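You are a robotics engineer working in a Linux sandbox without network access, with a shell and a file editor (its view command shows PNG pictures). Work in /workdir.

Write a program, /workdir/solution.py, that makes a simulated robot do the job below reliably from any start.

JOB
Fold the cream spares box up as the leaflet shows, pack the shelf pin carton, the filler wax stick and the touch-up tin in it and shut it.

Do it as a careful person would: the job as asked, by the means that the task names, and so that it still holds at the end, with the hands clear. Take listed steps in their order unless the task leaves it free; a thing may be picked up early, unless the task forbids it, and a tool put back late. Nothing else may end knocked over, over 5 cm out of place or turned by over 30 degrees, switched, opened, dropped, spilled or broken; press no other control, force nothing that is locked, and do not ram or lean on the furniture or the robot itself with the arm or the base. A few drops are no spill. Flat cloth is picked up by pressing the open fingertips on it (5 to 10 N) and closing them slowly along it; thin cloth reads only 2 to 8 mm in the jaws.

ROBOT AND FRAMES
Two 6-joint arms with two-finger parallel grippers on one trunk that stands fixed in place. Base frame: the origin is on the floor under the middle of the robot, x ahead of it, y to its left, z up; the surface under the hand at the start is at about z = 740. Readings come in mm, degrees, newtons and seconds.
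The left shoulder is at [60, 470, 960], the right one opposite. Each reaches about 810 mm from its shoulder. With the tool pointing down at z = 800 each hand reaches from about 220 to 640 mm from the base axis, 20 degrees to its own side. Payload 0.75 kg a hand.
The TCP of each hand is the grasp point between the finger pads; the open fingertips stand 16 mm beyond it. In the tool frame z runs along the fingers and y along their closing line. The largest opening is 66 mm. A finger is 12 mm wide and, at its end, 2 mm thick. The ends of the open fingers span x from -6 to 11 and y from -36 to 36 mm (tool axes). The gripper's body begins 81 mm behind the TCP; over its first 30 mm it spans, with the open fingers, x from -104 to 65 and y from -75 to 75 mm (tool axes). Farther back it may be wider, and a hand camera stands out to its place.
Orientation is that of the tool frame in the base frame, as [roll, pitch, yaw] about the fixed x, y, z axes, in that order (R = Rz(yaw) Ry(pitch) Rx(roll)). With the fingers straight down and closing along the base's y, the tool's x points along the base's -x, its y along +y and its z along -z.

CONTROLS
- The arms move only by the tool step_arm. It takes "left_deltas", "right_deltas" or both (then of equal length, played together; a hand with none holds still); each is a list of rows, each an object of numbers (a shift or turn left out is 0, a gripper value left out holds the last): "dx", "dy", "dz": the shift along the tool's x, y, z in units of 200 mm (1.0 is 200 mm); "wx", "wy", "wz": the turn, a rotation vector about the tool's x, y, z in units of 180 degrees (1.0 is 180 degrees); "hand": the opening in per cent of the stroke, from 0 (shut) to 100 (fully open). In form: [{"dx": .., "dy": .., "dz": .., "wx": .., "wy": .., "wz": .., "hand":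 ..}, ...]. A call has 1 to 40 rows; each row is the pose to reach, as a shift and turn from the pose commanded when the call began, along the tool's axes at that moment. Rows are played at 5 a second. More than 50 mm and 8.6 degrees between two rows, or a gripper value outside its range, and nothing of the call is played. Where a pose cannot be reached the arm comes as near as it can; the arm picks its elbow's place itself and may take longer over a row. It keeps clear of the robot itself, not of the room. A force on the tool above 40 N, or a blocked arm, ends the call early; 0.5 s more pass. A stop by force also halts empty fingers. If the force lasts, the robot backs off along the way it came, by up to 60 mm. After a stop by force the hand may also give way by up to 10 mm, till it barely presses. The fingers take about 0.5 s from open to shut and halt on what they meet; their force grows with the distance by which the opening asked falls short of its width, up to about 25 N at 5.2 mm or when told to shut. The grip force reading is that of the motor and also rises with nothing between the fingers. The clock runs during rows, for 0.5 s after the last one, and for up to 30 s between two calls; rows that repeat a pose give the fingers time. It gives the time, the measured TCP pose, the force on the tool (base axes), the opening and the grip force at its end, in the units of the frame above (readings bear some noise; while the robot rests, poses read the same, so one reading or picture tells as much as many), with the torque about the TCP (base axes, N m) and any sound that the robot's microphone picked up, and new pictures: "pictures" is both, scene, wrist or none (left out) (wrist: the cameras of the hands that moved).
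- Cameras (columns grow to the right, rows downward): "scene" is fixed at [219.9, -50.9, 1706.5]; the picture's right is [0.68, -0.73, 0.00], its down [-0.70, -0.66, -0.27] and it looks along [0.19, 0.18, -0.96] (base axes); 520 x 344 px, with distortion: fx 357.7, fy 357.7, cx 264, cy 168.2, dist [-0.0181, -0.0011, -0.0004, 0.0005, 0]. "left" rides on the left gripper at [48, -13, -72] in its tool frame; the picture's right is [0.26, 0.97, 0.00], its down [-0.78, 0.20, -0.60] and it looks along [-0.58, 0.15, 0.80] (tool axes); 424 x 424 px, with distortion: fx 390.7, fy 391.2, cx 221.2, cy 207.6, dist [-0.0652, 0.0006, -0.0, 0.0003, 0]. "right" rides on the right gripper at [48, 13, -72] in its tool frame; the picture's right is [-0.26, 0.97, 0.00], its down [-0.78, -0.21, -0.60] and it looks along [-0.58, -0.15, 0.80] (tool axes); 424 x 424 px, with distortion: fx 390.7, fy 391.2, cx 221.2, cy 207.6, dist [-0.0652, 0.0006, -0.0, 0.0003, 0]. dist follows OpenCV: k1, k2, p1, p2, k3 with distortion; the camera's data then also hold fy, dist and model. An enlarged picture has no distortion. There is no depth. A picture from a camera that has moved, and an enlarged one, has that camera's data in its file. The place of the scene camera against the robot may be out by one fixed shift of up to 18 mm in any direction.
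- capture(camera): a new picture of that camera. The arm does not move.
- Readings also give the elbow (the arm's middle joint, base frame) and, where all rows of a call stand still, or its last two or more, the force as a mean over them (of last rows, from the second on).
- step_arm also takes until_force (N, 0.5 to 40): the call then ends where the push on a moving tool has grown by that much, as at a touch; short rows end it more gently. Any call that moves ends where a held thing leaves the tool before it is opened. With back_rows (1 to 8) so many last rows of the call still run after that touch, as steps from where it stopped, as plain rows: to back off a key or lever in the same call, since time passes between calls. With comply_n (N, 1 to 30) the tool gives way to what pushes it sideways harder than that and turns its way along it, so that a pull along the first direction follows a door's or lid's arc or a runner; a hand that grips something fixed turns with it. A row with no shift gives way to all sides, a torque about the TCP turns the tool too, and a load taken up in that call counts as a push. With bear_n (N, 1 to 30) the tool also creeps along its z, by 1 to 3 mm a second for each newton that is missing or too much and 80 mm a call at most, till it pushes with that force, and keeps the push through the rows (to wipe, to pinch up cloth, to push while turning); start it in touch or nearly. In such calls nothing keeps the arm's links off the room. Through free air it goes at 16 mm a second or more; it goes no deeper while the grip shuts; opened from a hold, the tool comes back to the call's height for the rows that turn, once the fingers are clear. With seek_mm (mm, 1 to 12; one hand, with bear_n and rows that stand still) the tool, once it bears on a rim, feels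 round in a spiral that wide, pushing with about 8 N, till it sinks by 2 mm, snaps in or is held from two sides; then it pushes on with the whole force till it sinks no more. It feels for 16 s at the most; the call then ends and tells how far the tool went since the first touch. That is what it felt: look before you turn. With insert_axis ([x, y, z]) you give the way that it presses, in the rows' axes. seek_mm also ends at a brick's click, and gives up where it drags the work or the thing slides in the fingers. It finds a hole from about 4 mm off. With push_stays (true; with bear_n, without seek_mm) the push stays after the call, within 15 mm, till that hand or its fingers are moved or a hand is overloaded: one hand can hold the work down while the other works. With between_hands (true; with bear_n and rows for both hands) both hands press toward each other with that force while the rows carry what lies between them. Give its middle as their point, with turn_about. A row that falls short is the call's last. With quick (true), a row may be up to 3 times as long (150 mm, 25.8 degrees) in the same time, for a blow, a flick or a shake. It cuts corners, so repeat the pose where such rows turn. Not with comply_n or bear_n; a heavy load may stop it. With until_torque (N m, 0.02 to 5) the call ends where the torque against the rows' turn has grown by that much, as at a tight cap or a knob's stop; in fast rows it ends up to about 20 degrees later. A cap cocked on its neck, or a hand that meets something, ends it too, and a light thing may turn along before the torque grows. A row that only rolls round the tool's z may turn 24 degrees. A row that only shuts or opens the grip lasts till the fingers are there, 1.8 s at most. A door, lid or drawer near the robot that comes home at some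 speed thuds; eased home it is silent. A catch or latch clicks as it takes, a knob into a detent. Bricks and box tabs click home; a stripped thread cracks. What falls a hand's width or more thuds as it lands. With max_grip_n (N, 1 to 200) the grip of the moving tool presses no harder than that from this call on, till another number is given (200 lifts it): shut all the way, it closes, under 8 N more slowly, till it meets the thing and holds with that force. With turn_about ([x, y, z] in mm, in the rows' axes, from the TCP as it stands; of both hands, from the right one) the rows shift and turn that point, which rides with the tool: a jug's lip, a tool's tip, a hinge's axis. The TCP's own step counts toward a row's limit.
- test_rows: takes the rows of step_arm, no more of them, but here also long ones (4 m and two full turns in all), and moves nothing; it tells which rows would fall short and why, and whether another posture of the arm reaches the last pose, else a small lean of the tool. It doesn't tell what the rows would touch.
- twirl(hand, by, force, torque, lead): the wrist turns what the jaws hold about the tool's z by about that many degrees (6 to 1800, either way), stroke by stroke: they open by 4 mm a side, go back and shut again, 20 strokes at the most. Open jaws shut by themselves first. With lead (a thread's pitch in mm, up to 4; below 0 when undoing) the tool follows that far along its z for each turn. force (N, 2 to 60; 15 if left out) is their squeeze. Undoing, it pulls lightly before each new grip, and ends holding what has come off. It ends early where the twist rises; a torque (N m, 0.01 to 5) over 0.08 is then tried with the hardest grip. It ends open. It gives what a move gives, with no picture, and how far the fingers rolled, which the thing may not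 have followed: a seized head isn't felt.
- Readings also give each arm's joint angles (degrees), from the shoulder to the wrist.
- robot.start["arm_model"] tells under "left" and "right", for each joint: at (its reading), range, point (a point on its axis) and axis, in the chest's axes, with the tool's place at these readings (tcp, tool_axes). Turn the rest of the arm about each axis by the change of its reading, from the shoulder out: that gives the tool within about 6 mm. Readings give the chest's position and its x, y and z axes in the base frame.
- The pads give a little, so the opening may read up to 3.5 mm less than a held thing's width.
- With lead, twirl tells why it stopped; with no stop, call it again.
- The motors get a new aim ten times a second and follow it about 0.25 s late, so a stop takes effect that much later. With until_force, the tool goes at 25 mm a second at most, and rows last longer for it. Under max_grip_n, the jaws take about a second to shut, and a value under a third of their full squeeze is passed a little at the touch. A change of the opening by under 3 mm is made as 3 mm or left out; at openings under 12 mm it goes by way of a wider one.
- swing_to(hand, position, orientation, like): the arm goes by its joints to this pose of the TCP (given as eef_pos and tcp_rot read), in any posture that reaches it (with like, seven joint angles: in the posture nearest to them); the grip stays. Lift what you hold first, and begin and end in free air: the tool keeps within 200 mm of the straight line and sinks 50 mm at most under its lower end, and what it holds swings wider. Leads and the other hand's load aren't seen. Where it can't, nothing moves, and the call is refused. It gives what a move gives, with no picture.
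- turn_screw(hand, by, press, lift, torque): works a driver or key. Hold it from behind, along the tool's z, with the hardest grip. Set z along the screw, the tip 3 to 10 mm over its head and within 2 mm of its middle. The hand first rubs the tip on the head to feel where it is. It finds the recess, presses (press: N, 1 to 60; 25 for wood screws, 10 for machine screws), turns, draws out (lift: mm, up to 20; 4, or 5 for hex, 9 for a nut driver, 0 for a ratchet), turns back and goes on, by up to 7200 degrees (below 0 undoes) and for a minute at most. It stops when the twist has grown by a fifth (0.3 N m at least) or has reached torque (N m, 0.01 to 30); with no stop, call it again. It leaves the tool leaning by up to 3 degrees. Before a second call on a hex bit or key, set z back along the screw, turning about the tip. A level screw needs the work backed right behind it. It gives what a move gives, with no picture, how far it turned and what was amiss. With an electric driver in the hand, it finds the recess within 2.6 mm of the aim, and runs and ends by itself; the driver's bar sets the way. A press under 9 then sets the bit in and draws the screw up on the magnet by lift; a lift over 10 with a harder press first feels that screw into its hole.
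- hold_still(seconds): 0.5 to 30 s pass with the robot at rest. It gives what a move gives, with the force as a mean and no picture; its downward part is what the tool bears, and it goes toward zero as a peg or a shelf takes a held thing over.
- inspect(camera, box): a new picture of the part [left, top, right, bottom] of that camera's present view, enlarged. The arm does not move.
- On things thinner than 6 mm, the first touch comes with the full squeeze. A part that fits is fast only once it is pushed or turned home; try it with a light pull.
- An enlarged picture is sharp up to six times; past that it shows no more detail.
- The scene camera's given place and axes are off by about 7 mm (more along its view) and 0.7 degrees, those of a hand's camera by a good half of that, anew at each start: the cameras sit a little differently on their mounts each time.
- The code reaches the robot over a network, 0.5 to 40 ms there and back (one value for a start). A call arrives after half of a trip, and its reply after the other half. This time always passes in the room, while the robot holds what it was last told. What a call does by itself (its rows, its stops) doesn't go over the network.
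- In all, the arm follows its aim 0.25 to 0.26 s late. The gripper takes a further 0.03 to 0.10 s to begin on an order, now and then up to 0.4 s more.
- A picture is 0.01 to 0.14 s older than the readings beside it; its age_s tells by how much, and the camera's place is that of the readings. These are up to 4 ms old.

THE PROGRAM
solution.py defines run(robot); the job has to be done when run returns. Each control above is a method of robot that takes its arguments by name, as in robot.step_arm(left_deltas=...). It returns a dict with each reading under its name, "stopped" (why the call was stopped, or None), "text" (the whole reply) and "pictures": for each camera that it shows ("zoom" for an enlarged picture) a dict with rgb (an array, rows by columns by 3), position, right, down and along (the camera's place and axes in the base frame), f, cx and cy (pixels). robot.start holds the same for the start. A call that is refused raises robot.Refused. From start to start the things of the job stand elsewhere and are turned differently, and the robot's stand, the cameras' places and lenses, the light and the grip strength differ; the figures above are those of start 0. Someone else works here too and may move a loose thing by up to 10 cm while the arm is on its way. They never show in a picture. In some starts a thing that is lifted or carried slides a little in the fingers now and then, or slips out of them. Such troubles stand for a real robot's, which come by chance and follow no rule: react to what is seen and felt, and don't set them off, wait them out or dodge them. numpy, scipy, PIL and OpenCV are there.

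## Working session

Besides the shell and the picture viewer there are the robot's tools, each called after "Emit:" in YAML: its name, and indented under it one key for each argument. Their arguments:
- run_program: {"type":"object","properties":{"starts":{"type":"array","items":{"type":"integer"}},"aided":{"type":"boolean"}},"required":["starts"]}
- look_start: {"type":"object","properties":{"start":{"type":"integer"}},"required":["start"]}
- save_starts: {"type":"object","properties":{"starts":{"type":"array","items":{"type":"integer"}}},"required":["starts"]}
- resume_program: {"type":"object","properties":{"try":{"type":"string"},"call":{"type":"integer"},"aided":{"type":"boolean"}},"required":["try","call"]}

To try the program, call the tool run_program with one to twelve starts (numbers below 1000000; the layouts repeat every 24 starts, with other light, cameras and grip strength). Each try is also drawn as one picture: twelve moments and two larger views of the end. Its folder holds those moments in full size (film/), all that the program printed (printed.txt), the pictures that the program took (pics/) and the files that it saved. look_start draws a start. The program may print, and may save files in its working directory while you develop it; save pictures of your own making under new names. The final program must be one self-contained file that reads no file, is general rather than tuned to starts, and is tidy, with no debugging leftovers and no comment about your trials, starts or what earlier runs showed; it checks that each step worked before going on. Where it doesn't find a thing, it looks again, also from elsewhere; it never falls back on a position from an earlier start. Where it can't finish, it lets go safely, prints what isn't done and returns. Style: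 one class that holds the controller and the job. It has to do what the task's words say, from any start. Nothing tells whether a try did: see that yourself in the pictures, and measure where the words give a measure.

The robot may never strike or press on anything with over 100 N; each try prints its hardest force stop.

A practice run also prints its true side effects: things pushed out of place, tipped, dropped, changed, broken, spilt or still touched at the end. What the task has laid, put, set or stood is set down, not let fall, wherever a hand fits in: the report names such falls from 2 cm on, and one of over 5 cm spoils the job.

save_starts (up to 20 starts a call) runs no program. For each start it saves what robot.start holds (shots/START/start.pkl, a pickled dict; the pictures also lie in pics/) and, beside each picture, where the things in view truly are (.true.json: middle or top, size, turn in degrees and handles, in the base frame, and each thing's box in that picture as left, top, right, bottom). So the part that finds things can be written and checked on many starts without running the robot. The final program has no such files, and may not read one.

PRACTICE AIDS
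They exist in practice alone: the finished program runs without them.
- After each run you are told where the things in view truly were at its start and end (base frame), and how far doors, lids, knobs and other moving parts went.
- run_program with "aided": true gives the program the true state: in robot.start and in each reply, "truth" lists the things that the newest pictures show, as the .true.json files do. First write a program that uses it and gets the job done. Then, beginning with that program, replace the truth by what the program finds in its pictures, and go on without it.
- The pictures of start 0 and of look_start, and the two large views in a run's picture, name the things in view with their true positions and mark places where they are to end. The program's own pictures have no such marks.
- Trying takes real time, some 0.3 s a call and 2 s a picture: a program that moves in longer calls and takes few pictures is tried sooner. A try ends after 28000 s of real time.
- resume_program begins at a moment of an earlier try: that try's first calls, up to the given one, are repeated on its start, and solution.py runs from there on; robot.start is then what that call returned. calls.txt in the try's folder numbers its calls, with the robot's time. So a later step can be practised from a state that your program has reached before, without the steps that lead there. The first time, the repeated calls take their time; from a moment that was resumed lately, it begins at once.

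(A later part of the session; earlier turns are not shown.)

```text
truly, at the start (base frame, mm): cream spares box middle [332.0, 31.0, 741.0], turned -101.0 degrees; shelf pin carton middle [470.0, 248.0, 749.0], turned 134.0 degrees; cream spares box inside top [336.0, 30.0, 743.0], turned -101.0 degrees; filler wax stick middle [643.0, 289.0, 748.0], turned -113.0 degrees; touch-up tin middle [561.0, -172.0, 750.0], turned 103.0 degrees; cream spares box left inner wall middle [369.0, 219.0, 741.0], turned to 0.0 degrees (shut 90.0, open 0.0); cream spares box left wall top middle [363.0, 186.0, 741.0], turned to 0.0 degrees (shut 90.0, open 0.0); cream spares box left outer wall middle [356.0, 153.0, 741.0], turned to -0.0 degrees (shut 90.0, open 0.0); cream spares box left back ear middle [436.0, 127.0, 741.0], turned to 0.0 degrees (shut 90.0, open 0.0); cream spares box left front ear middle [273.0, 159.0, 741.0], turned to -0.0 degrees (shut 90.0, open 0.0); cream spares box left lid wing middle [517.0, 101.0, 741.0], turned to 0.0 degrees (shut 90.0, open 0.0); cream spares box right outer wall middle [309.0, -91.0, 741.0], turned to -0.0 degrees (shut 90.0, open 0.0); cream spares box right wall top middle [302.0, -124.0, 741.0], turned to 0.0 degrees (shut 90.0, open 0.0); cream spares box right inner wall middle [296.0, -156.0, 741.0], turned to 0.0 degrees (shut 90.0, open 0.0); cream spares box right back ear middle [392.0, -96.0, 741.0], turned to 0.0 degrees (shut 90.0, open 0.0); cream spares box back wall middle [416.0, 15.0, 741.0], turned to -0.0 degrees (shut 90.0, open 0.0)
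truly, at the end (base frame, mm): cream spares box middle [348.0, 6.0, 741.0], turned -93.0 degrees; cream spares box left wall top middle [353.0, 96.0, 803.0], turned to 87.4 degrees (shut 90.0, open 0.0); cream spares box right wall top middle [342.0, -84.0, 803.0], turned to 89.8 degrees (shut 90.0, open 0.0); cream spares box left outer wall middle [353.0, 99.0, 772.0], turned to 89.6 degrees (shut 90.0, open 0.0); cream spares box left inner wall middle [353.0, 92.0, 773.0], turned to 91.9 degrees (shut 90.0, open 0.0); cream spares box left lid wing middle [354.0, 87.0, 778.0], turned to 91.2 degrees (shut 90.0, open 0.0); cream spares box right outer wall middle [342.0, -88.0, 772.0], turned to 89.6 degrees (shut 90.0, open 0.0); cream spares box right inner wall middle [342.0, -81.0, 773.0], turned to 89.5 degrees (shut 90.0, open 0.0); cream spares box right lid wing middle [344.0, -75.0, 778.0], turned to 92.0 degrees (shut 90.0, open 0.0); cream spares box right front ear middle [312.0, -82.0, 771.0], turned to 90.0 degrees (shut 90.0, open 0.0); cream spares box lid middle [348.0, 6.0, 800.0], turned to 91.5 degrees (shut 90.0, open 0.0); cream spares box front wall middle [293.0, 9.0, 772.0], turned to 89.3 degrees (shut 90.0, open 0.0); cream spares box tuck flap middle [297.0, 9.0, 771.0], turned to 88.1 degrees (shut 90.0, open 0.0); cream spares box back wall middle [401.0, 2.0, 772.0], turned to 91.0 degrees (shut 90.0, open 0.0)
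truly, parts that move: cream spares box left inner wall turns from 90 (shut) to 0 (open) degrees: 0 at the start, 0 to 109.1 on the way, 91.9 at the end; cream spares box left wall top turns from 90 (shut) to 0 (open) degrees: 0 at the start, 0 to 96.1 on the way, 87.4 at the end; cream spares box left outer wall turns from 90 (shut) to 0 (open) degrees: -0 at the start, -0 to 91.1 on the way, 89.6 at the end; cream spares box left back ear turns from 90 (shut) to 0 (open) degrees: 0 at the start, 0 to 172 on the way, 89.5 at the end; cream spares box left front ear turns from 90 (shut) to 0 (open) degrees: -0 at the start, -27.4 to 169.7 on the way, 89.5 at the end; cream spares box left lid wing turns from 90 (shut) to 0 (open) degrees: 0 at the start, 0 to 155.8 on the way, 91.2 at the end; cream spares box right outer wall turns from 90 (shut) to 0 (open) degrees: -0 at the start, -0 to 90.4 on the way, 89.6 at the end; cream spares box right wall top turns from 90 (shut) to 0 (open) degrees: 0 at the start, 0 to 98.2 on the way, 89.8 at the end
The box is folded, packed and shut.

start 36015: the program ran to its end; ended at 1373 s after 945 calls; force stops 0; side effects: none; picture: runs/102_start36015/film.png
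truly, at the start (base frame, mm): cream spares box middle [328.0, -24.0, 741.0], turned -96.0 degrees; shelf pin carton middle [366.0, 278.0, 749.0], turned -131.0 degrees; cream spares box inside top [332.0, -24.0, 743.0], turned -96.0 degrees; filler wax stick middle [473.0, 204.0, 748.0], turned 13.0 degrees; touch-up tin middle [400.0, -280.0, 750.0], turned -66.0 degrees; cream spares box left inner wall middle [347.0, 166.0, 741.0], turned to 0.0 degrees (shut 90.0, open 0.0); cream spares box left wall top middle [344.0, 133.0, 741.0], turned to 0.0 degrees (shut 90.0, open 0.0); cream spares box left outer wall middle [340.0, 100.0, 741.0], turned to -0.0 degrees (shut 90.0, open 0.0); cream spares box left front ear middle [256.0, 98.0, 741.0], turned to -0.0 degrees (shut 90.0, open 0.0); cream spares box front wall middle [244.0, -15.0, 741.0], turned to -0.0 degrees (shut 90.0, open 0.0); cream spares box right front ear middle [234.0, -129.0, 741.0], turned to -0.0 degrees (shut 90.0, open 0.0); cream spares box right outer wall middle [315.0, -147.0, 741.0], turned to -0.0 degrees (shut 90.0, open 0.0); cream spares box left back ear middle [422.0, 81.0, 741.0], turned to 0.0 degrees (shut 90.0, open 0.0); cream spares box right wall top middle [312.0, -181.0, 741.0], turned to 0.0 degrees (shut 90.0, open 0.0); cream spares box back wall middle [412.0, -32.0, 741.0], turned to -0.0 degrees (shut 90.0, open 0.0); cream spares box right back ear middle [399.0, -145.0, 741.0], turned to 0.0 degrees (shut 90.0, open 0.0)
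truly, at the end (base frame, mm): cream spares box middle [339.0, 6.0, 741.0], turned -95.0 degrees; cream spares box left wall top middle [346.0, 96.0, 803.0], turned to 81.9 degrees (shut 90.0, open 0.0); cream spares box right wall top middle [332.0, -84.0, 803.0], turned to 87.8 degrees (shut 90.0, open 0.0); cream spares box left outer wall middle [346.0, 99.0, 772.0], turned to 89.6 degrees (shut 90.0, open 0.0); cream spares box left inner wall middle [346.0, 92.0, 773.0], turned to 97.4 degrees (shut 90.0, open 0.0); cream spares box left lid wing middle [347.0, 88.0, 778.0], turned to 90.5 degrees (shut 90.0, open 0.0); cream spares box left front ear middle [316.0, 98.0, 771.0], turned to 89.5 degrees (shut 90.0, open 0.0); cream spares box right outer wall middle [332.0, -87.0, 772.0], turned to 89.6 degrees (shut 90.0, open 0.0); cream spares box right inner wall middle [332.0, -80.0, 773.0], turned to 91.5 degrees (shut 90.0, open 0.0); cream spares box right lid wing middle [334.0, -75.0, 778.0], turned to 92.1 degrees (shut 90.0, open 0.0); cream spares box right front ear middle [302.0, -81.0, 771.0], turned to 90.0 degrees (shut 90.0, open 0.0); cream spares box lid middle [340.0, 6.0, 800.0], turned to 91.5 degrees (shut 90.0, open 0.0); cream spares box back wall middle [392.0, 2.0, 772.0], turned to 91.1 degrees (shut 90.0, open 0.0); cream spares box front wall middle [285.0, 11.0, 772.0], turned to 89.3 degrees (shut 90.0, open 0.0); cream spares box tuck flap middle [288.0, 10.0, 771.0], turned to 88.1 degrees (shut 90.0, open 0.0)
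truly, parts that move: cream spares box left inner wall turns from 90 (shut) to 0 (open) degrees: 0 at the start, 0 to 109.8 on the way, 97.4 at the end; cream spares box left wall top turns from 90 (shut) to 0 (open) degrees: 0 at the start, 0 to 85 on the way, 81.9 at the end; cream spares box left outer wall turns from 90 (shut) to 0 (open) degrees: -0 at the start, -0.1 to 92 on the way, 89.6 at the end; cream spares box left front ear turns from 90 (shut) to 0 (open) degrees: -0 at the start, -27.9 to 170.4 on the way, 89.5 at the end; cream spares box front wall turns from 90 (shut) to 0 (open) degrees: -0 at the start, -0 to 146.8 on the way, 89.3 at the end; cream spares box right front ear turns from 90 (shut) to 0 (open) degrees: -0 at the start, -27.9 to 165.3 on the way, 90 at the end; cream spares box right outer wall turns from 90 (shut) to 0 (open) degrees: -0 at the start, -0 to 90.4 on the way, 89.6 at the end; cream spares box left back ear turns from 90 (shut) to 0 (open) degrees: 0 at the start, 0 to 172 on the way, 89.5 at the end
The box is folded, packed and shut.

start 36016: the program ran to its end; ended at 1272 s after 859 calls; force stops 0; side effects: none; picture: runs/102_start36016/film.png
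truly, at the start (base frame, mm): cream spares box middle [379.0, 48.0, 741.0], turned -99.0 degrees; shelf pin carton middle [356.0, 321.0, 749.0], turned -143.0 degrees; cream spares box inside top [383.0, 47.0, 743.0], turned -99.0 degrees; filler wax stick middle [278.0, 464.0, 748.0], turned 107.0 degrees; touch-up tin middle [564.0, -249.0, 750.0], turned -11.0 degrees; cream spares box left inner wall middle [407.0, 237.0, 741.0], turned to 0.0 degrees (shut 90.0, open 0.0); cream spares box left wall top middle [402.0, 204.0, 741.0], turned to 0.0 degrees (shut 90.0, open 0.0); cream spares box right front ear middle [280.0, -52.0, 741.0], turned to -0.0 degrees (shut 90.0, open 0.0); cream spares box left outer wall middle [397.0, 170.0, 741.0], turned to -0.0 degrees (shut 90.0, open 0.0); cream spares box front wall middle [295.0, 60.0, 741.0], turned to 0.0 degrees (shut 90.0, open 0.0); cream spares box left front ear middle [313.0, 172.0, 741.0], turned to -0.0 degrees (shut 90.0, open 0.0); cream spares box right outer wall middle [360.0, -75.0, 741.0], turned to -0.0 degrees (shut 90.0, open 0.0); cream spares box right wall top middle [355.0, -108.0, 741.0], turned to 0.0 degrees (shut 90.0, open 0.0); cream spares box left back ear middle [478.0, 148.0, 741.0], turned to 0.0 degrees (shut 90.0, open 0.0); cream spares box right inner wall middle [350.0, -141.0, 741.0], turned to 0.0 degrees (shut 90.0, open 0.0); cream spares box right back ear middle [444.0, -77.0, 741.0], turned to 0.0 degrees (shut 90.0, open 0.0)
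truly, at the end (base frame, mm): cream spares box middle [340.0, 3.0, 741.0], turned -92.0 degrees; cream spares box left wall top middle [344.0, 93.0, 803.0], turned to 87.5 degrees (shut 90.0, open 0.0); cream spares box right wall top middle [337.0, -88.0, 802.0], turned to 93.7 degrees (shut 90.0, open 0.0); cream spares box left outer wall middle [344.0, 96.0, 772.0], turned to 89.6 degrees (shut 90.0, open 0.0); cream spares box left inner wall middle [343.0, 89.0, 773.0], turned to 91.8 degrees (shut 90.0, open 0.0); cream spares box left lid wing middle [344.0, 84.0, 778.0], turned to 91.7 degrees (shut 90.0, open 0.0); cream spares box left front ear middle [313.0, 94.0, 771.0], turned to 89.5 degrees (shut 90.0, open 0.0); cream spares box right outer wall middle [337.0, -91.0, 772.0], turned to 89.6 degrees (shut 90.0, open 0.0); cream spares box right inner wall middle [337.0, -84.0, 772.0], turned to 85.6 degrees (shut 90.0, open 0.0); cream spares box right lid wing middle [338.0, -79.0, 778.0], turned to 91.9 degrees (shut 90.0, open 0.0); cream spares box right front ear middle [306.0, -86.0, 771.0], turned to 90.0 degrees (shut 90.0, open 0.0); cream spares box lid middle [341.0, 2.0, 800.0], turned to 91.5 degrees (shut 90.0, open 0.0); cream spares box back wall middle [394.0, 1.0, 772.0], turned to 91.1 degrees (shut 90.0, open 0.0); cream spares box tuck flap middle [289.0, 4.0, 771.0], turned to 88.1 degrees (shut 90.0, open 0.0); cream spares box front wall middle [286.0, 5.0, 772.0], turned to 89.3 degrees (shut 90.0, open 0.0)
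truly, parts that move: cream spares box left inner wall turns from 90 (shut) to 0 (open) degrees: 0 at the start, 0 to 105.4 on the way, 91.8 at the end; cream spares box left wall top turns from 90 (shut) to 0 (open) degrees: 0 at the start, 0 to 94.5 on the way, 87.5 at the end; cream spares box right front ear turns from 90 (shut) to 0 (open) degrees: -0 at the start, -25.9 to 167 on the way, 90 at the end; cream spares box left outer wall turns from 90 (shut) to 0 (open) degrees: -0 at the start, -0 to 91.6 on the way, 89.6 at the end; cream spares box front wall turns from 90 (shut) to 0 (open) degrees: 0 at the start, 0 to 145.7 on the way, 89.3 at the end; cream spares box left front ear turns from 90 (shut) to 0 (open) degrees: -0 at the start, -25.9 to 171.9 on the way, 89.5 at the end; cream spares box right outer wall turns from 90 (shut) to 0 (open) degrees: -0 at the start, -0 to 90.4 on the way, 89.6 at the end; cream spares box right wall top turns from 90 (shut) to 0 (open) degrees: 0 at the start, 0 to 98.2 on the way, 93.7 at the end
The box is folded, packed and shut.

start 36017: the program ran to its end; ended at 1384 s after 943 calls; force stops 0; side effects: none; picture: runs/102_start36017/film.png
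truly, at the start (base frame, mm): cream spares box middle [308.0, 145.0, 741.0], turned -68.0 degrees; shelf pin carton middle [466.0, 371.0, 749.0], turned 169.0 degrees; cream spares box inside top [312.0, 146.0, 743.0], turned -68.0 degrees; filler wax stick middle [572.0, 372.0, 748.0], turned 31.0 degrees; touch-up tin middle [354.0, -212.0, 750.0], turned 73.0 degrees; cream spares box right front ear middle [274.0, 8.0, 741.0], turned to -0.0 degrees (shut 90.0, open 0.0); cream spares box right outer wall middle [355.0, 30.0, 741.0], turned to -0.0 degrees (shut 90.0, open 0.0); cream spares box right wall top middle [367.0, -1.0, 741.0], turned to 0.0 degrees (shut 90.0, open 0.0); cream spares box front wall middle [230.0, 113.0, 741.0], turned to 0.0 degrees (shut 90.0, open 0.0); cream spares box right inner wall middle [380.0, -32.0, 741.0], turned to 0.0 degrees (shut 90.0, open 0.0); cream spares box right back ear middle [428.0, 71.0, 741.0], turned to 0.0 degrees (shut 90.0, open 0.0); cream spares box back wall middle [386.0, 177.0, 741.0], turned to -0.0 degrees (shut 90.0, open 0.0); cream spares box left front ear middle [188.0, 219.0, 741.0], turned to -0.0 degrees (shut 90.0, open 0.0); cream spares box left back ear middle [342.0, 281.0, 741.0], turned to 0.0 degrees (shut 90.0, open 0.0); cream spares box left outer wall middle [261.0, 260.0, 741.0], turned to -0.0 degrees (shut 90.0, open 0.0); cream spares box right lid wing middle [503.0, 111.0, 741.0], turned to 0.0 degrees (shut 90.0, open 0.0)
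truly, at the end (base frame, mm): cream spares box middle [337.0, 4.0, 741.0], turned -94.0 degrees; cream spares box left wall top middle [343.0, 94.0, 803.0], turned to 87.3 degrees (shut 90.0, open 0.0); cream spares box right wall top middle [330.0, -86.0, 803.0], turned to 87.6 degrees (shut 90.0, open 0.0); cream spares box left outer wall middle [343.0, 97.0, 772.0], turned to 89.6 degrees (shut 90.0, open 0.0); cream spares box left inner wall middle [343.0, 90.0, 773.0], turned to 92.0 degrees (shut 90.0, open 0.0); cream spares box left lid wing middle [344.0, 85.0, 778.0], turned to 91.6 degrees (shut 90.0, open 0.0); cream spares box left front ear middle [313.0, 96.0, 771.0], turned to 89.5 degrees (shut 90.0, open 0.0); cream spares box right outer wall middle [330.0, -89.0, 772.0], turned to 89.6 degrees (shut 90.0, open 0.0); cream spares box right inner wall middle [330.0, -82.0, 773.0], turned to 91.8 degrees (shut 90.0, open 0.0); cream spares box right lid wing middle [332.0, -77.0, 778.0], turned to 90.8 degrees (shut 90.0, open 0.0); cream spares box right front ear middle [299.0, -83.0, 771.0], turned to 90.0 degrees (shut 90.0, open 0.0); cream spares box lid middle [337.0, 4.0, 800.0], turned to 91.5 degrees (shut 90.0, open 0.0); cream spares box back wall middle [390.0, 0.0, 772.0], turned to 91.0 degrees (shut 90.0, open 0.0); cream spares box front wall middle [282.0, 8.0, 772.0], turned to 89.3 degrees (shut 90.0, open 0.0); cream spares box tuck flap middle [285.0, 8.0, 771.0], turned to 88.1 degrees (shut 90.0, open 0.0)
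truly, parts that move: cream spares box right front ear turns from 90 (shut) to 0 (open) degrees: -0 at the start, -24.4 to 164.8 on the way, 90 at the end; cream spares box right outer wall turns from 90 (shut) to 0 (open) degrees: -0 at the start, -0 to 90.4 on the way, 89.6 at the end; cream spares box right wall top turns from 90 (shut) to 0 (open) degrees: 0 at the start, 0 to 98.5 on the way, 87.6 at the end; cream spares box front wall turns from 90 (shut) to 0 (open) degrees: 0 at the start, 0 to 145.2 on the way, 89.3 at the end; cream spares box right inner wall turns from 90 (shut) to 0 (open) degrees: 0 at the start, 0 to 108.4 on the way, 91.8 at the end; cream spares box right back ear turns from 90 (shut) to 0 (open) degrees: 0 at the start, 0 to 172 on the way, 90 at the end; cream spares box back wall turns from 90 (shut) to 0 (open) degrees: -0 at the start, -0 to 91.1 on the way, 91 at the end; cream spares box left front ear turns from 90 (shut) to 0 (open) degrees: -0 at the start, -24.4 to 171.1 on the way, 89.5 at the end
Trouble while trying to pack the touch-up tin: the thing slipped out of the fingers
The box is folded, packed and shut.

start 36019: the program ran to its end; ended at 1338 s after 920 calls; force stops 0; side effects: none; picture: runs/102_start36019/film.png
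truly, at the start (base frame, mm): cream spares box middle [351.0, -137.0, 741.0], turned -94.0 degrees; shelf pin carton middle [322.0, 257.0, 749.0], turned 22.0 degrees; cream spares box inside top [355.0, -137.0, 743.0], turned -94.0 degrees; filler wax stick middle [484.0, 173.0, 748.0], turned 98.0 degrees; touch-up tin middle [396.0, -415.0, 750.0], turned 165.0 degrees; cream spares box right outer wall middle [342.0, -261.0, 741.0], turned to -0.0 degrees (shut 90.0, open 0.0); cream spares box right wall top middle [339.0, -295.0, 741.0], turned to 0.0 degrees (shut 90.0, open 0.0); cream spares box left inner wall middle [365.0, 53.0, 741.0], turned to 0.0 degrees (shut 90.0, open 0.0); cream spares box right inner wall middle [336.0, -328.0, 741.0], turned to 0.0 degrees (shut 90.0, open 0.0); cream spares box right back ear middle [425.0, -257.0, 741.0], turned to 0.0 degrees (shut 90.0, open 0.0); cream spares box left wall top middle [363.0, 20.0, 741.0], turned to 0.0 degrees (shut 90.0, open 0.0); cream spares box right front ear middle [259.0, -244.0, 741.0], turned to -0.0 degrees (shut 90.0, open 0.0); cream spares box left outer wall middle [360.0, -13.0, 741.0], turned to -0.0 degrees (shut 90.0, open 0.0); cream spares box left front ear middle [277.0, -18.0, 741.0], turned to -0.0 degrees (shut 90.0, open 0.0); cream spares box back wall middle [435.0, -144.0, 741.0], turned to -0.0 degrees (shut 90.0, open 0.0); cream spares box right lid wing middle [510.0, -254.0, 741.0], turned to 0.0 degrees (shut 90.0, open 0.0)
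truly, at the end (base frame, mm): cream spares box middle [347.0, 3.0, 741.0], turned -94.0 degrees; cream spares box left wall top middle [354.0, 93.0, 803.0], turned to 87.4 degrees (shut 90.0, open 0.0); cream spares box right wall top middle [341.0, -87.0, 803.0], turned to 87.6 degrees (shut 90.0, open 0.0); cream spares box left outer wall middle [354.0, 97.0, 772.0], turned to 89.6 degrees (shut 90.0, open 0.0); cream spares box left front ear middle [323.0, 95.0, 771.0], turned to 89.5 degrees (shut 90.0, open 0.0); cream spares box left inner wall middle [354.0, 89.0, 773.0], turned to 91.9 degrees (shut 90.0, open 0.0); cream spares box left lid wing middle [354.0, 84.0, 778.0], turned to 92.1 degrees (shut 90.0, open 0.0); cream spares box right outer wall middle [341.0, -90.0, 772.0], turned to 89.6 degrees (shut 90.0, open 0.0); cream spares box right inner wall middle [341.0, -83.0, 773.0], turned to 91.7 degrees (shut 90.0, open 0.0); cream spares box right lid wing middle [343.0, -78.0, 778.0], turned to 91.5 degrees (shut 90.0, open 0.0); cream spares box lid middle [348.0, 3.0, 800.0], turned to 91.5 degrees (shut 90.0, open 0.0); cream spares box front wall middle [293.0, 7.0, 772.0], turned to 89.3 degrees (shut 90.0, open 0.0); cream spares box tuck flap middle [296.0, 7.0, 771.0], turned to 88.1 degrees (shut 90.0, open 0.0); cream spares box back wall middle [401.0, -1.0, 772.0], turned to 91.1 degrees (shut 90.0, open 0.0); leaflet middle [754.0, -173.0, 873.0], turned -83.0 degrees
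truly, parts that move: cream spares box right outer wall turns from 90 (shut) to 0 (open) degrees: -0 at the start, -0 to 90.4 on the way, 89.6 at the end; cream spares box right wall top turns from 90 (shut) to 0 (open) degrees: 0 at the start, 0 to 98.1 on the way, 87.6 at the end; cream spares box left inner wall turns from 90 (shut) to 0 (open) degrees: 0 at the start, 0 to 107.4 on the way, 91.9 at the end; cream spares box right inner wall turns from 90 (shut) to 0 (open) degrees: 0 at the start, -0.1 to 108.3 on the way, 91.7 at the end; cream spares box right back ear turns from 90 (shut) to 0 (open) degrees: 0 at the start, -0.1 to 172 on the way, 90.1 at the end; cream spares box left wall top turns from 90 (shut) to 0 (open) degrees: 0 at the start, 0 to 98.1 on the way, 87.4 at the end; cream spares box right front ear turns from 90 (shut) to 0 (open) degrees: -0 at the start, -27.9 to 164 on the way, 90 at the end; cream spares box left outer wall turns from 90 (shut) to 0 (open) degrees: -0 at the start, -0 to 90.9 on the way, 89.6 at the end
The box is folded, packed and shut.

start 36022: the program ran to its end; ended at 1344 s after 892 calls; force stops 0; side effects: none; picture: runs/102_start36022/film.png
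truly, at the start (base frame, mm): cream spares box middle [301.0, -66.0, 741.0], turned -113.0 degrees; shelf pin carton middle [512.0, 86.0, 749.0], turned 69.0 degrees; cream spares box inside top [305.0, -68.0, 743.0], turned -113.0 degrees; filler wax stick middle [438.0, 330.0, 748.0], turned -161.0 degrees; touch-up tin middle [255.0, -349.0, 750.0], turned -15.0 degrees; cream spares box right back ear middle [334.0, -203.0, 741.0], turned to 0.0 degrees (shut 90.0, open 0.0); cream spares box right lid wing middle [416.0, -228.0, 741.0], turned to 0.0 degrees (shut 90.0, open 0.0); cream spares box back wall middle [379.0, -99.0, 741.0], turned to -0.0 degrees (shut 90.0, open 0.0); cream spares box lid middle [456.0, -131.0, 741.0], turned to -0.0 degrees (shut 90.0, open 0.0); cream spares box right outer wall middle [253.0, -181.0, 741.0], turned to -0.0 degrees (shut 90.0, open 0.0); cream spares box right wall top middle [240.0, -212.0, 741.0], turned to 0.0 degrees (shut 90.0, open 0.0); cream spares box tuck flap middle [529.0, -162.0, 741.0], turned to -0.0 degrees (shut 90.0, open 0.0); cream spares box right inner wall middle [227.0, -243.0, 741.0], turned to 0.0 degrees (shut 90.0, open 0.0); cream spares box left lid wing middle [496.0, -35.0, 741.0], turned to 0.0 degrees (shut 90.0, open 0.0); cream spares box left back ear middle [422.0, 6.0, 741.0], turned to 0.0 degrees (shut 90.0, open 0.0); cream spares box left wall top middle [362.0, 79.0, 741.0], turned to 0.0 degrees (shut 90.0, open 0.0)
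truly, at the end (base frame, mm): cream spares box middle [340.0, 6.0, 741.0], turned -92.0 degrees; cream spares box left wall top middle [343.0, 96.0, 803.0], turned to 86.5 degrees (shut 90.0, open 0.0); cream spares box right wall top middle [337.0, -84.0, 803.0], turned to 87.7 degrees (shut 90.0, open 0.0); cream spares box left outer wall middle [343.0, 99.0, 772.0], turned to 89.6 degrees (shut 90.0, open 0.0); cream spares box left inner wall middle [343.0, 92.0, 773.0], turned to 92.8 degrees (shut 90.0, open 0.0); cream spares box left lid wing middle [344.0, 87.0, 778.0], turned to 92.1 degrees (shut 90.0, open 0.0); cream spares box left front ear middle [312.0, 97.0, 771.0], turned to 89.5 degrees (shut 90.0, open 0.0); cream spares box right outer wall middle [337.0, -88.0, 772.0], turned to 89.6 degrees (shut 90.0, open 0.0); cream spares box right inner wall middle [337.0, -81.0, 773.0], turned to 91.7 degrees (shut 90.0, open 0.0); cream spares box right lid wing middle [339.0, -76.0, 778.0], turned to 91.0 degrees (shut 90.0, open 0.0); cream spares box right front ear middle [307.0, -83.0, 771.0], turned to 89.6 degrees (shut 90.0, open 0.0); cream spares box lid middle [341.0, 6.0, 800.0], turned to 91.5 degrees (shut 90.0, open 0.0); cream spares box back wall middle [394.0, 4.0, 772.0], turned to 91.0 degrees (shut 90.0, open 0.0); cream spares box tuck flap middle [289.0, 7.0, 771.0], turned to 88.1 degrees (shut 90.0, open 0.0); cream spares box front wall middle [286.0, 7.0, 772.0], turned to 89.4 degrees (shut 90.0, open 0.0)
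truly, parts that move: cream spares box right back ear turns from 90 (shut) to 0 (open) degrees: 0 at the start, 0 to 172 on the way, 89.7 at the end; cream spares box right lid wing turns from 90 (shut) to 0 (open) degrees: 0 at the start, 0 to 157.3 on the way, 91 at the end; cream spares box back wall turns from 90 (shut) to 0 (open) degrees: -0 at the start, -0 to 91.1 on the way, 91 at the end; cream spares box lid turns from 90 (shut) to 0 (open) degrees: -0 at the start, -1.2 to 91.5 on the way, 91.5 at the end; cream spares box right outer wall turns from 90 (shut) to 0 (open) degrees: -0 at the start, -0 to 90.5 on the way, 89.6 at the end; cream spares box right wall top turns from 90 (shut) to 0 (open) degrees: 0 at the start, 0 to 98.3 on the way, 87.7 at the end; cream spares box tuck flap turns from 90 (shut) to 0 (open) degrees: -0 at the start, -0.2 to 116.4 on the way, 88.1 at the end; cream spares box right inner wall turns from 90 (shut) to 0 (open) degrees: 0 at the start, 0 to 108.2 on the way, 91.7 at the end
The box is folded, packed and shut.

start 36023: the program ran to its end; ended at 1130 s after 793 calls; force stops 0; side effects: none; picture: runs/102_start36023/film.png
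truly, at the start (base frame, mm): cream spares box middle [315.0, 25.0, 741.0], turned -122.0 degrees; shelf pin carton middle [257.0, 312.0, 749.0], turned -82.0 degrees; cream spares box inside top [319.0, 23.0, 743.0], turned -122.0 degrees; filler wax stick middle [343.0, 335.0, 748.0], turned 14.0 degrees; touch-up tin middle [301.0, -244.0, 750.0], turned 160.0 degrees; cream spares box left front ear middle [306.0, 165.0, 741.0], turned to -0.0 degrees (shut 90.0, open 0.0); cream spares box left inner wall middle [418.0, 186.0, 741.0], turned to 0.0 degrees (shut 90.0, open 0.0); cream spares box left wall top middle [400.0, 158.0, 741.0], turned to 0.0 degrees (shut 90.0, open 0.0); cream spares box right outer wall middle [249.0, -80.0, 741.0], turned to -0.0 degrees (shut 90.0, open 0.0); cream spares box left outer wall middle [382.0, 129.0, 741.0], turned to -0.0 degrees (shut 90.0, open 0.0); cream spares box right back ear middle [324.0, -116.0, 741.0], turned to 0.0 degrees (shut 90.0, open 0.0); cream spares box right wall top middle [230.0, -108.0, 741.0], turned to 0.0 degrees (shut 90.0, open 0.0); cream spares box right front ear middle [184.0, -26.0, 741.0], turned to -0.0 degrees (shut 90.0, open 0.0); cream spares box back wall middle [387.0, -21.0, 741.0], turned to -0.0 degrees (shut 90.0, open 0.0); cream spares box front wall middle [244.0, 70.0, 741.0], turned to 0.0 degrees (shut 90.0, open 0.0); cream spares box right inner wall middle [213.0, -136.0, 741.0], turned to 0.0 degrees (shut 90.0, open 0.0)
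truly, at the end (base frame, mm): cream spares box middle [356.0, 1.0, 741.0], turned -90.0 degrees; shelf pin carton middle [412.0, 421.0, 749.0], turned 82.0 degrees; cream spares box inside top [360.0, 1.0, 743.0], turned -90.0 degrees; filler wax stick middle [343.0, 335.0, 748.0], turned 14.0 degrees; touch-up tin middle [332.0, -343.0, 750.0], turned 156.0 degrees; cream spares box right lid wing middle [410.0, -104.0, 855.0], turned to 0.0 degrees (shut 90.0, open 0.0); cream spares box left lid wing middle [412.0, 105.0, 855.0], turned to 0.0 degrees (shut 90.0, open 0.0); cream spares box left wall top middle [356.0, 91.0, 803.0], turned to 86.5 degrees (shut 90.0, open 0.0); cream spares box right wall top middle [355.0, -89.0, 803.0], turned to 87.5 degrees (shut 90.0, open 0.0); cream spares box left outer wall middle [356.0, 94.0, 772.0], turned to 89.6 degrees (shut 90.0, open 0.0); cream spares box right outer wall middle [355.0, -93.0, 772.0], turned to 89.6 degrees (shut 90.0, open 0.0); cream spares box left back ear middle [387.0, 91.0, 771.0], turned to 89.5 degrees (shut 90.0, open 0.0); cream spares box right back ear middle [386.0, -89.0, 771.0], turned to 89.8 degrees (shut 90.0, open 0.0); cream spares box left inner wall middle [356.0, 87.0, 773.0], turned to 92.8 degrees (shut 90.0, open 0.0); cream spares box right inner wall middle [355.0, -86.0, 773.0], turned to 91.8 degrees (shut 90.0, open 0.0); cream spares box left front ear middle [326.0, 91.0, 771.0], turned to 89.6 degrees (shut 90.0, open 0.0)
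truly, parts that move: cream spares box left front ear turns from 90 (shut) to 0 (open) degrees: -0 at the start, -27.9 to 169.9 on the way, 89.6 at the end; cream spares box left inner wall turns from 90 (shut) to 0 (open) degrees: 0 at the start, 0 to 110 on the way, 92.8 at the end; cream spares box left wall top turns from 90 (shut) to 0 (open) degrees: 0 at the start, -0.1 to 92.9 on the way, 86.5 at the end; cream spares box right outer wall turns from 90 (shut) to 0 (open) degrees: -0 at the start, -0 to 90.4 on the way, 89.6 at the end; cream spares box left outer wall turns from 90 (shut) to 0 (open) degrees: -0 at the start, -0 to 91.2 on the way, 89.6 at the end; cream spares box right back ear turns from 90 (shut) to 0 (open) degrees: 0 at the start, -0.1 to 172 on the way, 89.8 at the end; cream spares box right wall top turns from 90 (shut) to 0 (open) degrees: 0 at the start, 0 to 98.1 on the way, 87.5 at the end; cream spares box right front ear turns from 90 (shut) to 0 (open) degrees: -0 at the start, -27.9 to 168 on the way, 89.7 at the end
Stopped: could not pack the shelf pin carton. Not done: pack the shelf pin carton; pack the filler wax stick; pack the touch-up tin; straighten the box; fold the tuck flap; fold the left lid wing; fold the right lid wing; straighten the box; tuck the lid in; press the lid shut.
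```

```bash
cd /workdir; ls runs | tail -14; cmp solution.py dev/final_101.py && echo same
```

```text
101_start9100
101_start9101
102_start36008
102_start36009
102_start36011
102_start36012
102_start36013
102_start36014
102_start36015
102_start36016
102_start36017
102_start36019
102_start36022
102_start36023
same
```

```bash
cd /workdir; cat dev/parts/6_things.py; cat dev/parts/8_run.py
```

```text
    # ---- moving the things
    def room(self, hand, tip, opening, obstacles):
        """How much a fingertip pose and the way down to it have to spare, in mm or degrees, in each respect."""
        body, fingers = apply(tip, GRIPPER_BODY), apply(tip, finger_points(opening, range(0, 60, 3)))
        tcp, (x, _, z) = self.box @ tip @ inv(TIP), apply(self.box, np.vstack([body, fingers])).T
        joints, reach = solve(hand, tcp), stretch(hand, tcp)
        gaps = [obstacles.query(np.vstack([points, points + 50 * Z]), distance_upper_bound=25)[0].min() - margin
                for points, margin in ((body, 10), (fingers, 2.5))]
        return np.r_[585 - reach, reach - 190, joints - JOINT_LOW - 5, JOINT_HIGH - joints - 5, joints[4] - 15,
                     np.maximum(x - 182, z - 840).min(),
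                     (max(self.far, tcp[0, 3] + 40) + 0.7 * (z - TABLE) - x).min(), 3 * min(gaps)]

    def plan_transfer(self, name, places, slants):
        """The hand, its hold on the thing, its opening and the place that leave the most room, if any will do."""
        others = [other for other in self.things if other != name and norm(self.thing(other)[:2, 3]) > 100]
        cloud = np.vstack([apply(frame, panel_points(panel)) for panel, frame in panel_poses(self.angles).items()]
                          + [apply(self.thing(other), thing_points(other)) for other in others])
        obstacles, width = cKDTree(cloud[cloud[:, 2] > CARD]), THINGS[name][0][1]
        least, best = np.inf, None
        for hand, heading, (tilt, cant), slack in product(SIDE, range(0, 360, 30 if is_round(name) else 180), slants, (24, 10)):
            opening = min(width + slack, 66)
            hold = standing((2.5 if cant else 4) * Z, point(heading, 90 - tilt, 180) @ turn(X, cant), opening)
            taking = np.r_[self.room(hand, self.thing(name) @ hold, opening, obstacles), slack - 8, 20 - abs(cant),
                           5 * (13 - hold[2, 3])]
            for place in places if taking.min() > 0 else []:
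                place = place @ pose(rotation=turn(Z, -heading))
                room = np.r_[taking, self.room(hand, place @ hold, width + 4, obstacles)]
                cost = np.exp(-room / 10).sum() + norm((place - self.thing(name))[:3, 3]) / 1000
                if room.min() > 0 and cost < least:
                    least, best = cost, (hand, hold, opening, place)
        return best

    def has_stayed(self, name, hand):
        """Looks at a thing with the hand's camera, and tells whether it is about where it was last seen."""
        seen = self.things[name]
        if not self.spot_thing(name, hand, seen[:, 3], 130):
            self.withdraw(hand)
            self.find_thing(name)
            return False
        now = self.things[name]
        self.things[name] = now = pose(now[:3, 3], seen[:3, :3] if is_round(name) else
                                       axes(Z, now[:3, 0] * np.sign(now[:3, 0] @ seen[:3, 0])))
        return abs(apply(now - seen, [30 * X, -30 * X])).max() < 12

    def transfer(self, name, places, slants):
        """Takes a thing to the handiest of these places, if there is a way to."""
        for _ in range(4):
            plan = self.plan_transfer(name, places, slants)
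            if plan is None:
                return False
            hand, hold, opening, place = plan
            self.hover(hand, self.thing(name) @ hold @ pose(20 * X), 80)
            if self.has_stayed(name, hand):
                self.move(hand, pose(60 * Z) @ self.thing(name) @ hold, pose(25 * Z) @ self.thing(name) @ hold)
                if self.has_stayed(name, hand):
                    self.carry(name, hand, self.thing(name) @ hold, opening, place @ hold)
                    self.things[name] = self.box @ place
                    return True
            self.withdraw(hand)
        raise Failed(f"the {name} was not where it had been seen")

    def carry(self, name, hand, start, opening, end):
        """Grips a thing gently at one fingertip pose and sets it down at another; on trouble it is put back."""
        width = THINGS[name][0][1]
        self.move(hand, self.at(hand), pose(24 * Z) @ start, grip=opening)
        self.move(hand, start, speed=40)
        self.move(hand, start, start, start, grip=0, max_grip_n=8)
        if abs(self.opening(hand) - width) > 7:
            raise Failed(f"the fingers missed the {name}")
        self.load[hand] = width
        lift = pose((80 if max(self.angles.values()) > 10 else 28) * Z)
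        try:
            self.move(hand, lift @ start, speed=100)
            self.travel(hand, self.gate(hand, lift @ end) if norm(end[:2, 3]) < 100 else lift @ end)
            self.move(hand, lift @ end, pose(8 * Z) @ end, speed=110)
            self.move(hand, pose(-Z) @ end, speed=20)
        except Failed:
            if self.opening(hand) > width - 8:
                self.hover(hand, start, (lift @ start)[2, 3])
                self.move(hand, start, speed=40)
            raise
        finally:
            self.load[hand] = 0.0
        self.shift(hand, grip=width + 4, max_grip_n=200)
        self.shift(hand, 20 * Z, speed=50)

    def work_area(self):
        """The outlines that the blank will cover on its way, each with the margin to be kept round it."""
        def hull(*frames):
            return cv2.convexHull(np.vstack([OUTLINE @ f[:2, :2].T + f[:2, 3] for f in frames]).astype(np.float32))

        return [(hull(square(FLAT_X), square(FRONT_X)), 45)] + [
            (hull(blend(self.box, square(FLAT_X), share)), 0) for share in np.linspace(0.2, 1, 5)]

    def space_at(self, name, frame):
        """How far a thing at this frame is from being in the way."""
        corners = cv2.convexHull(apply(frame, thing_points(name))[:, :2].astype(np.float32))[:, 0]
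        return min(-cv2.pointPolygonTest(outline, corner.tolist(), True) - margin
                   for outline, margin in self.work_area() for corner in corners)

    def set_aside(self, name):
        side, places = "left" if self.things[name][1, 3] > 0 else "right", []
        others = [frame[:3, 3] for other, frame in self.things.items() if other != name]
        for spot in self.free_spots(lattice((330, 300, TABLE), (530, 420, TABLE), 40) * vec(1, -SIDE[side], 1)):
            frames = [pose(spot, turn(Z, yaw) @ axes(Z, spot - shoulder(side))) for yaw in (-90, 90)]
            if self.space_at(name, frames[0]) > 15 and all(norm(spot - o) > 100 for o in others):
                places += [inv(self.box) @ frame for frame in frames]
        return self.transfer(name, places, list(product((-40, -20, 0, 20, 40), (-15, 0, 15))))

    def is_clear(self, name):
        self.locate()
        for other in THINGS:
            if other == name or other not in self.things:
                self.find_thing(other)
        return self.space_at(name, self.things[name]) > 0

    def pack(self, name):
        """A thing that cannot go straight in is first laid handier, or the tray is drawn away from it."""
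        place = pose((THINGS[name][1], 4, CARD), turn(Z, 90))
        if not (self.transfer(name, [place], [(18, 0)]) or self.set_aside(name)):
            hand = "right" if self.thing(name)[0, 3] < 0 else "left"
            self.carry_tray(hand, square(TRAY_X) @ pose(45 * SIDE[hand] * X))

    def is_packed(self, name):
        """Where the scene camera cannot look down into the box, each hand's camera looks at the far half of its floor."""
        self.locate()
        halves = [(hand, -30 * g, 40) for hand, g in SIDE.items()]
        for camera, middle, half in [("scene", 0, 70)] if self.steepness(self.box) > 58 else halves:
            view = self.view(camera, apply(self.box, RIMS["base"]))
            _, score = match_thing(view, name, self.box @ pose((middle, 0, CARD)), (half, 36))
            self.matched(name, "box", _, score)  # DEV
            if score > (0.06 if norm(self.thing(name)[:2, 3]) < 70 else 0.13):
                return True
        return False

    # ---- the job
    def steps(self):
        """Each step's name, what does it and what tells that it is done."""
        def crease(name, least, action, *arguments):
            return "fold the " + name, partial(action, *arguments), partial(self.is_bent, name, least)

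        def slide(x):
            return "slide the box into reach", partial(self.carry_by_ear, x), partial(self.is_square, x, 9)

        straighten = "straighten the box", self.carry_tray, partial(self.is_square, TRAY_X, 14)
        return [("find the blank", self.survey, self.is_surveyed),
                *[("move aside the " + n, partial(self.set_aside, n), partial(self.is_clear, n)) for n in THINGS],
                ("lay the blank square", self.drag_blank, partial(self.is_square, FLAT_X)),
                *[crease(hand + " back ear", 78, self.crease_back_ear, hand) for hand in SIDE],
                crease("back wall", 40, self.crease_back_wall),
                slide(FRONT_X),
                crease("front wall", 76, self.crease_front_wall),
                *[crease(hand + " front ear", 78, self.crease_front_ear, hand) for hand in SIDE],
                slide(TRAY_X),
                *[(f"lock the {h} side", partial(self.fold_side, h), partial(self.is_locked, h)) for h in SIDE],
                straighten,
                *[("pack the " + n, partial(self.pack, n), partial(self.is_packed, n)) for n in THINGS],
                straighten,
                crease("tuck flap", 48, self.crease_tuck),
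                *[crease(hand + " lid wing", 80, self.crease_wing, hand) for hand in SIDE],
                straighten,
                ("tuck the lid in", self.lower_lid, self.is_tucked_in),
                ("press the lid shut", self.press_lid, self.is_shut)]

    def attempt(self, name, action, done):
        for _ in range(6):
            try:
                if done():
                    return
                action()
                self.rest()
            except self.troubles as trouble:
                print(f"Trouble while trying to {name}: {trouble}")
                self.let_go()
        if not done():
            raise Failed("could not " + name)

    def work(self):
        steps = self.steps()
        try:
            while steps:
                self.attempt(*steps[0])
                steps.pop(0)
        except self.troubles as trouble:
            self.let_go()
            print(f"Stopped: {trouble}. Not done: {'; '.join(step[0] for step in steps)}.")
        else:
            print("The box is folded, packed and shut.")


def run(robot):
    BoxPacker(robot).work()
```

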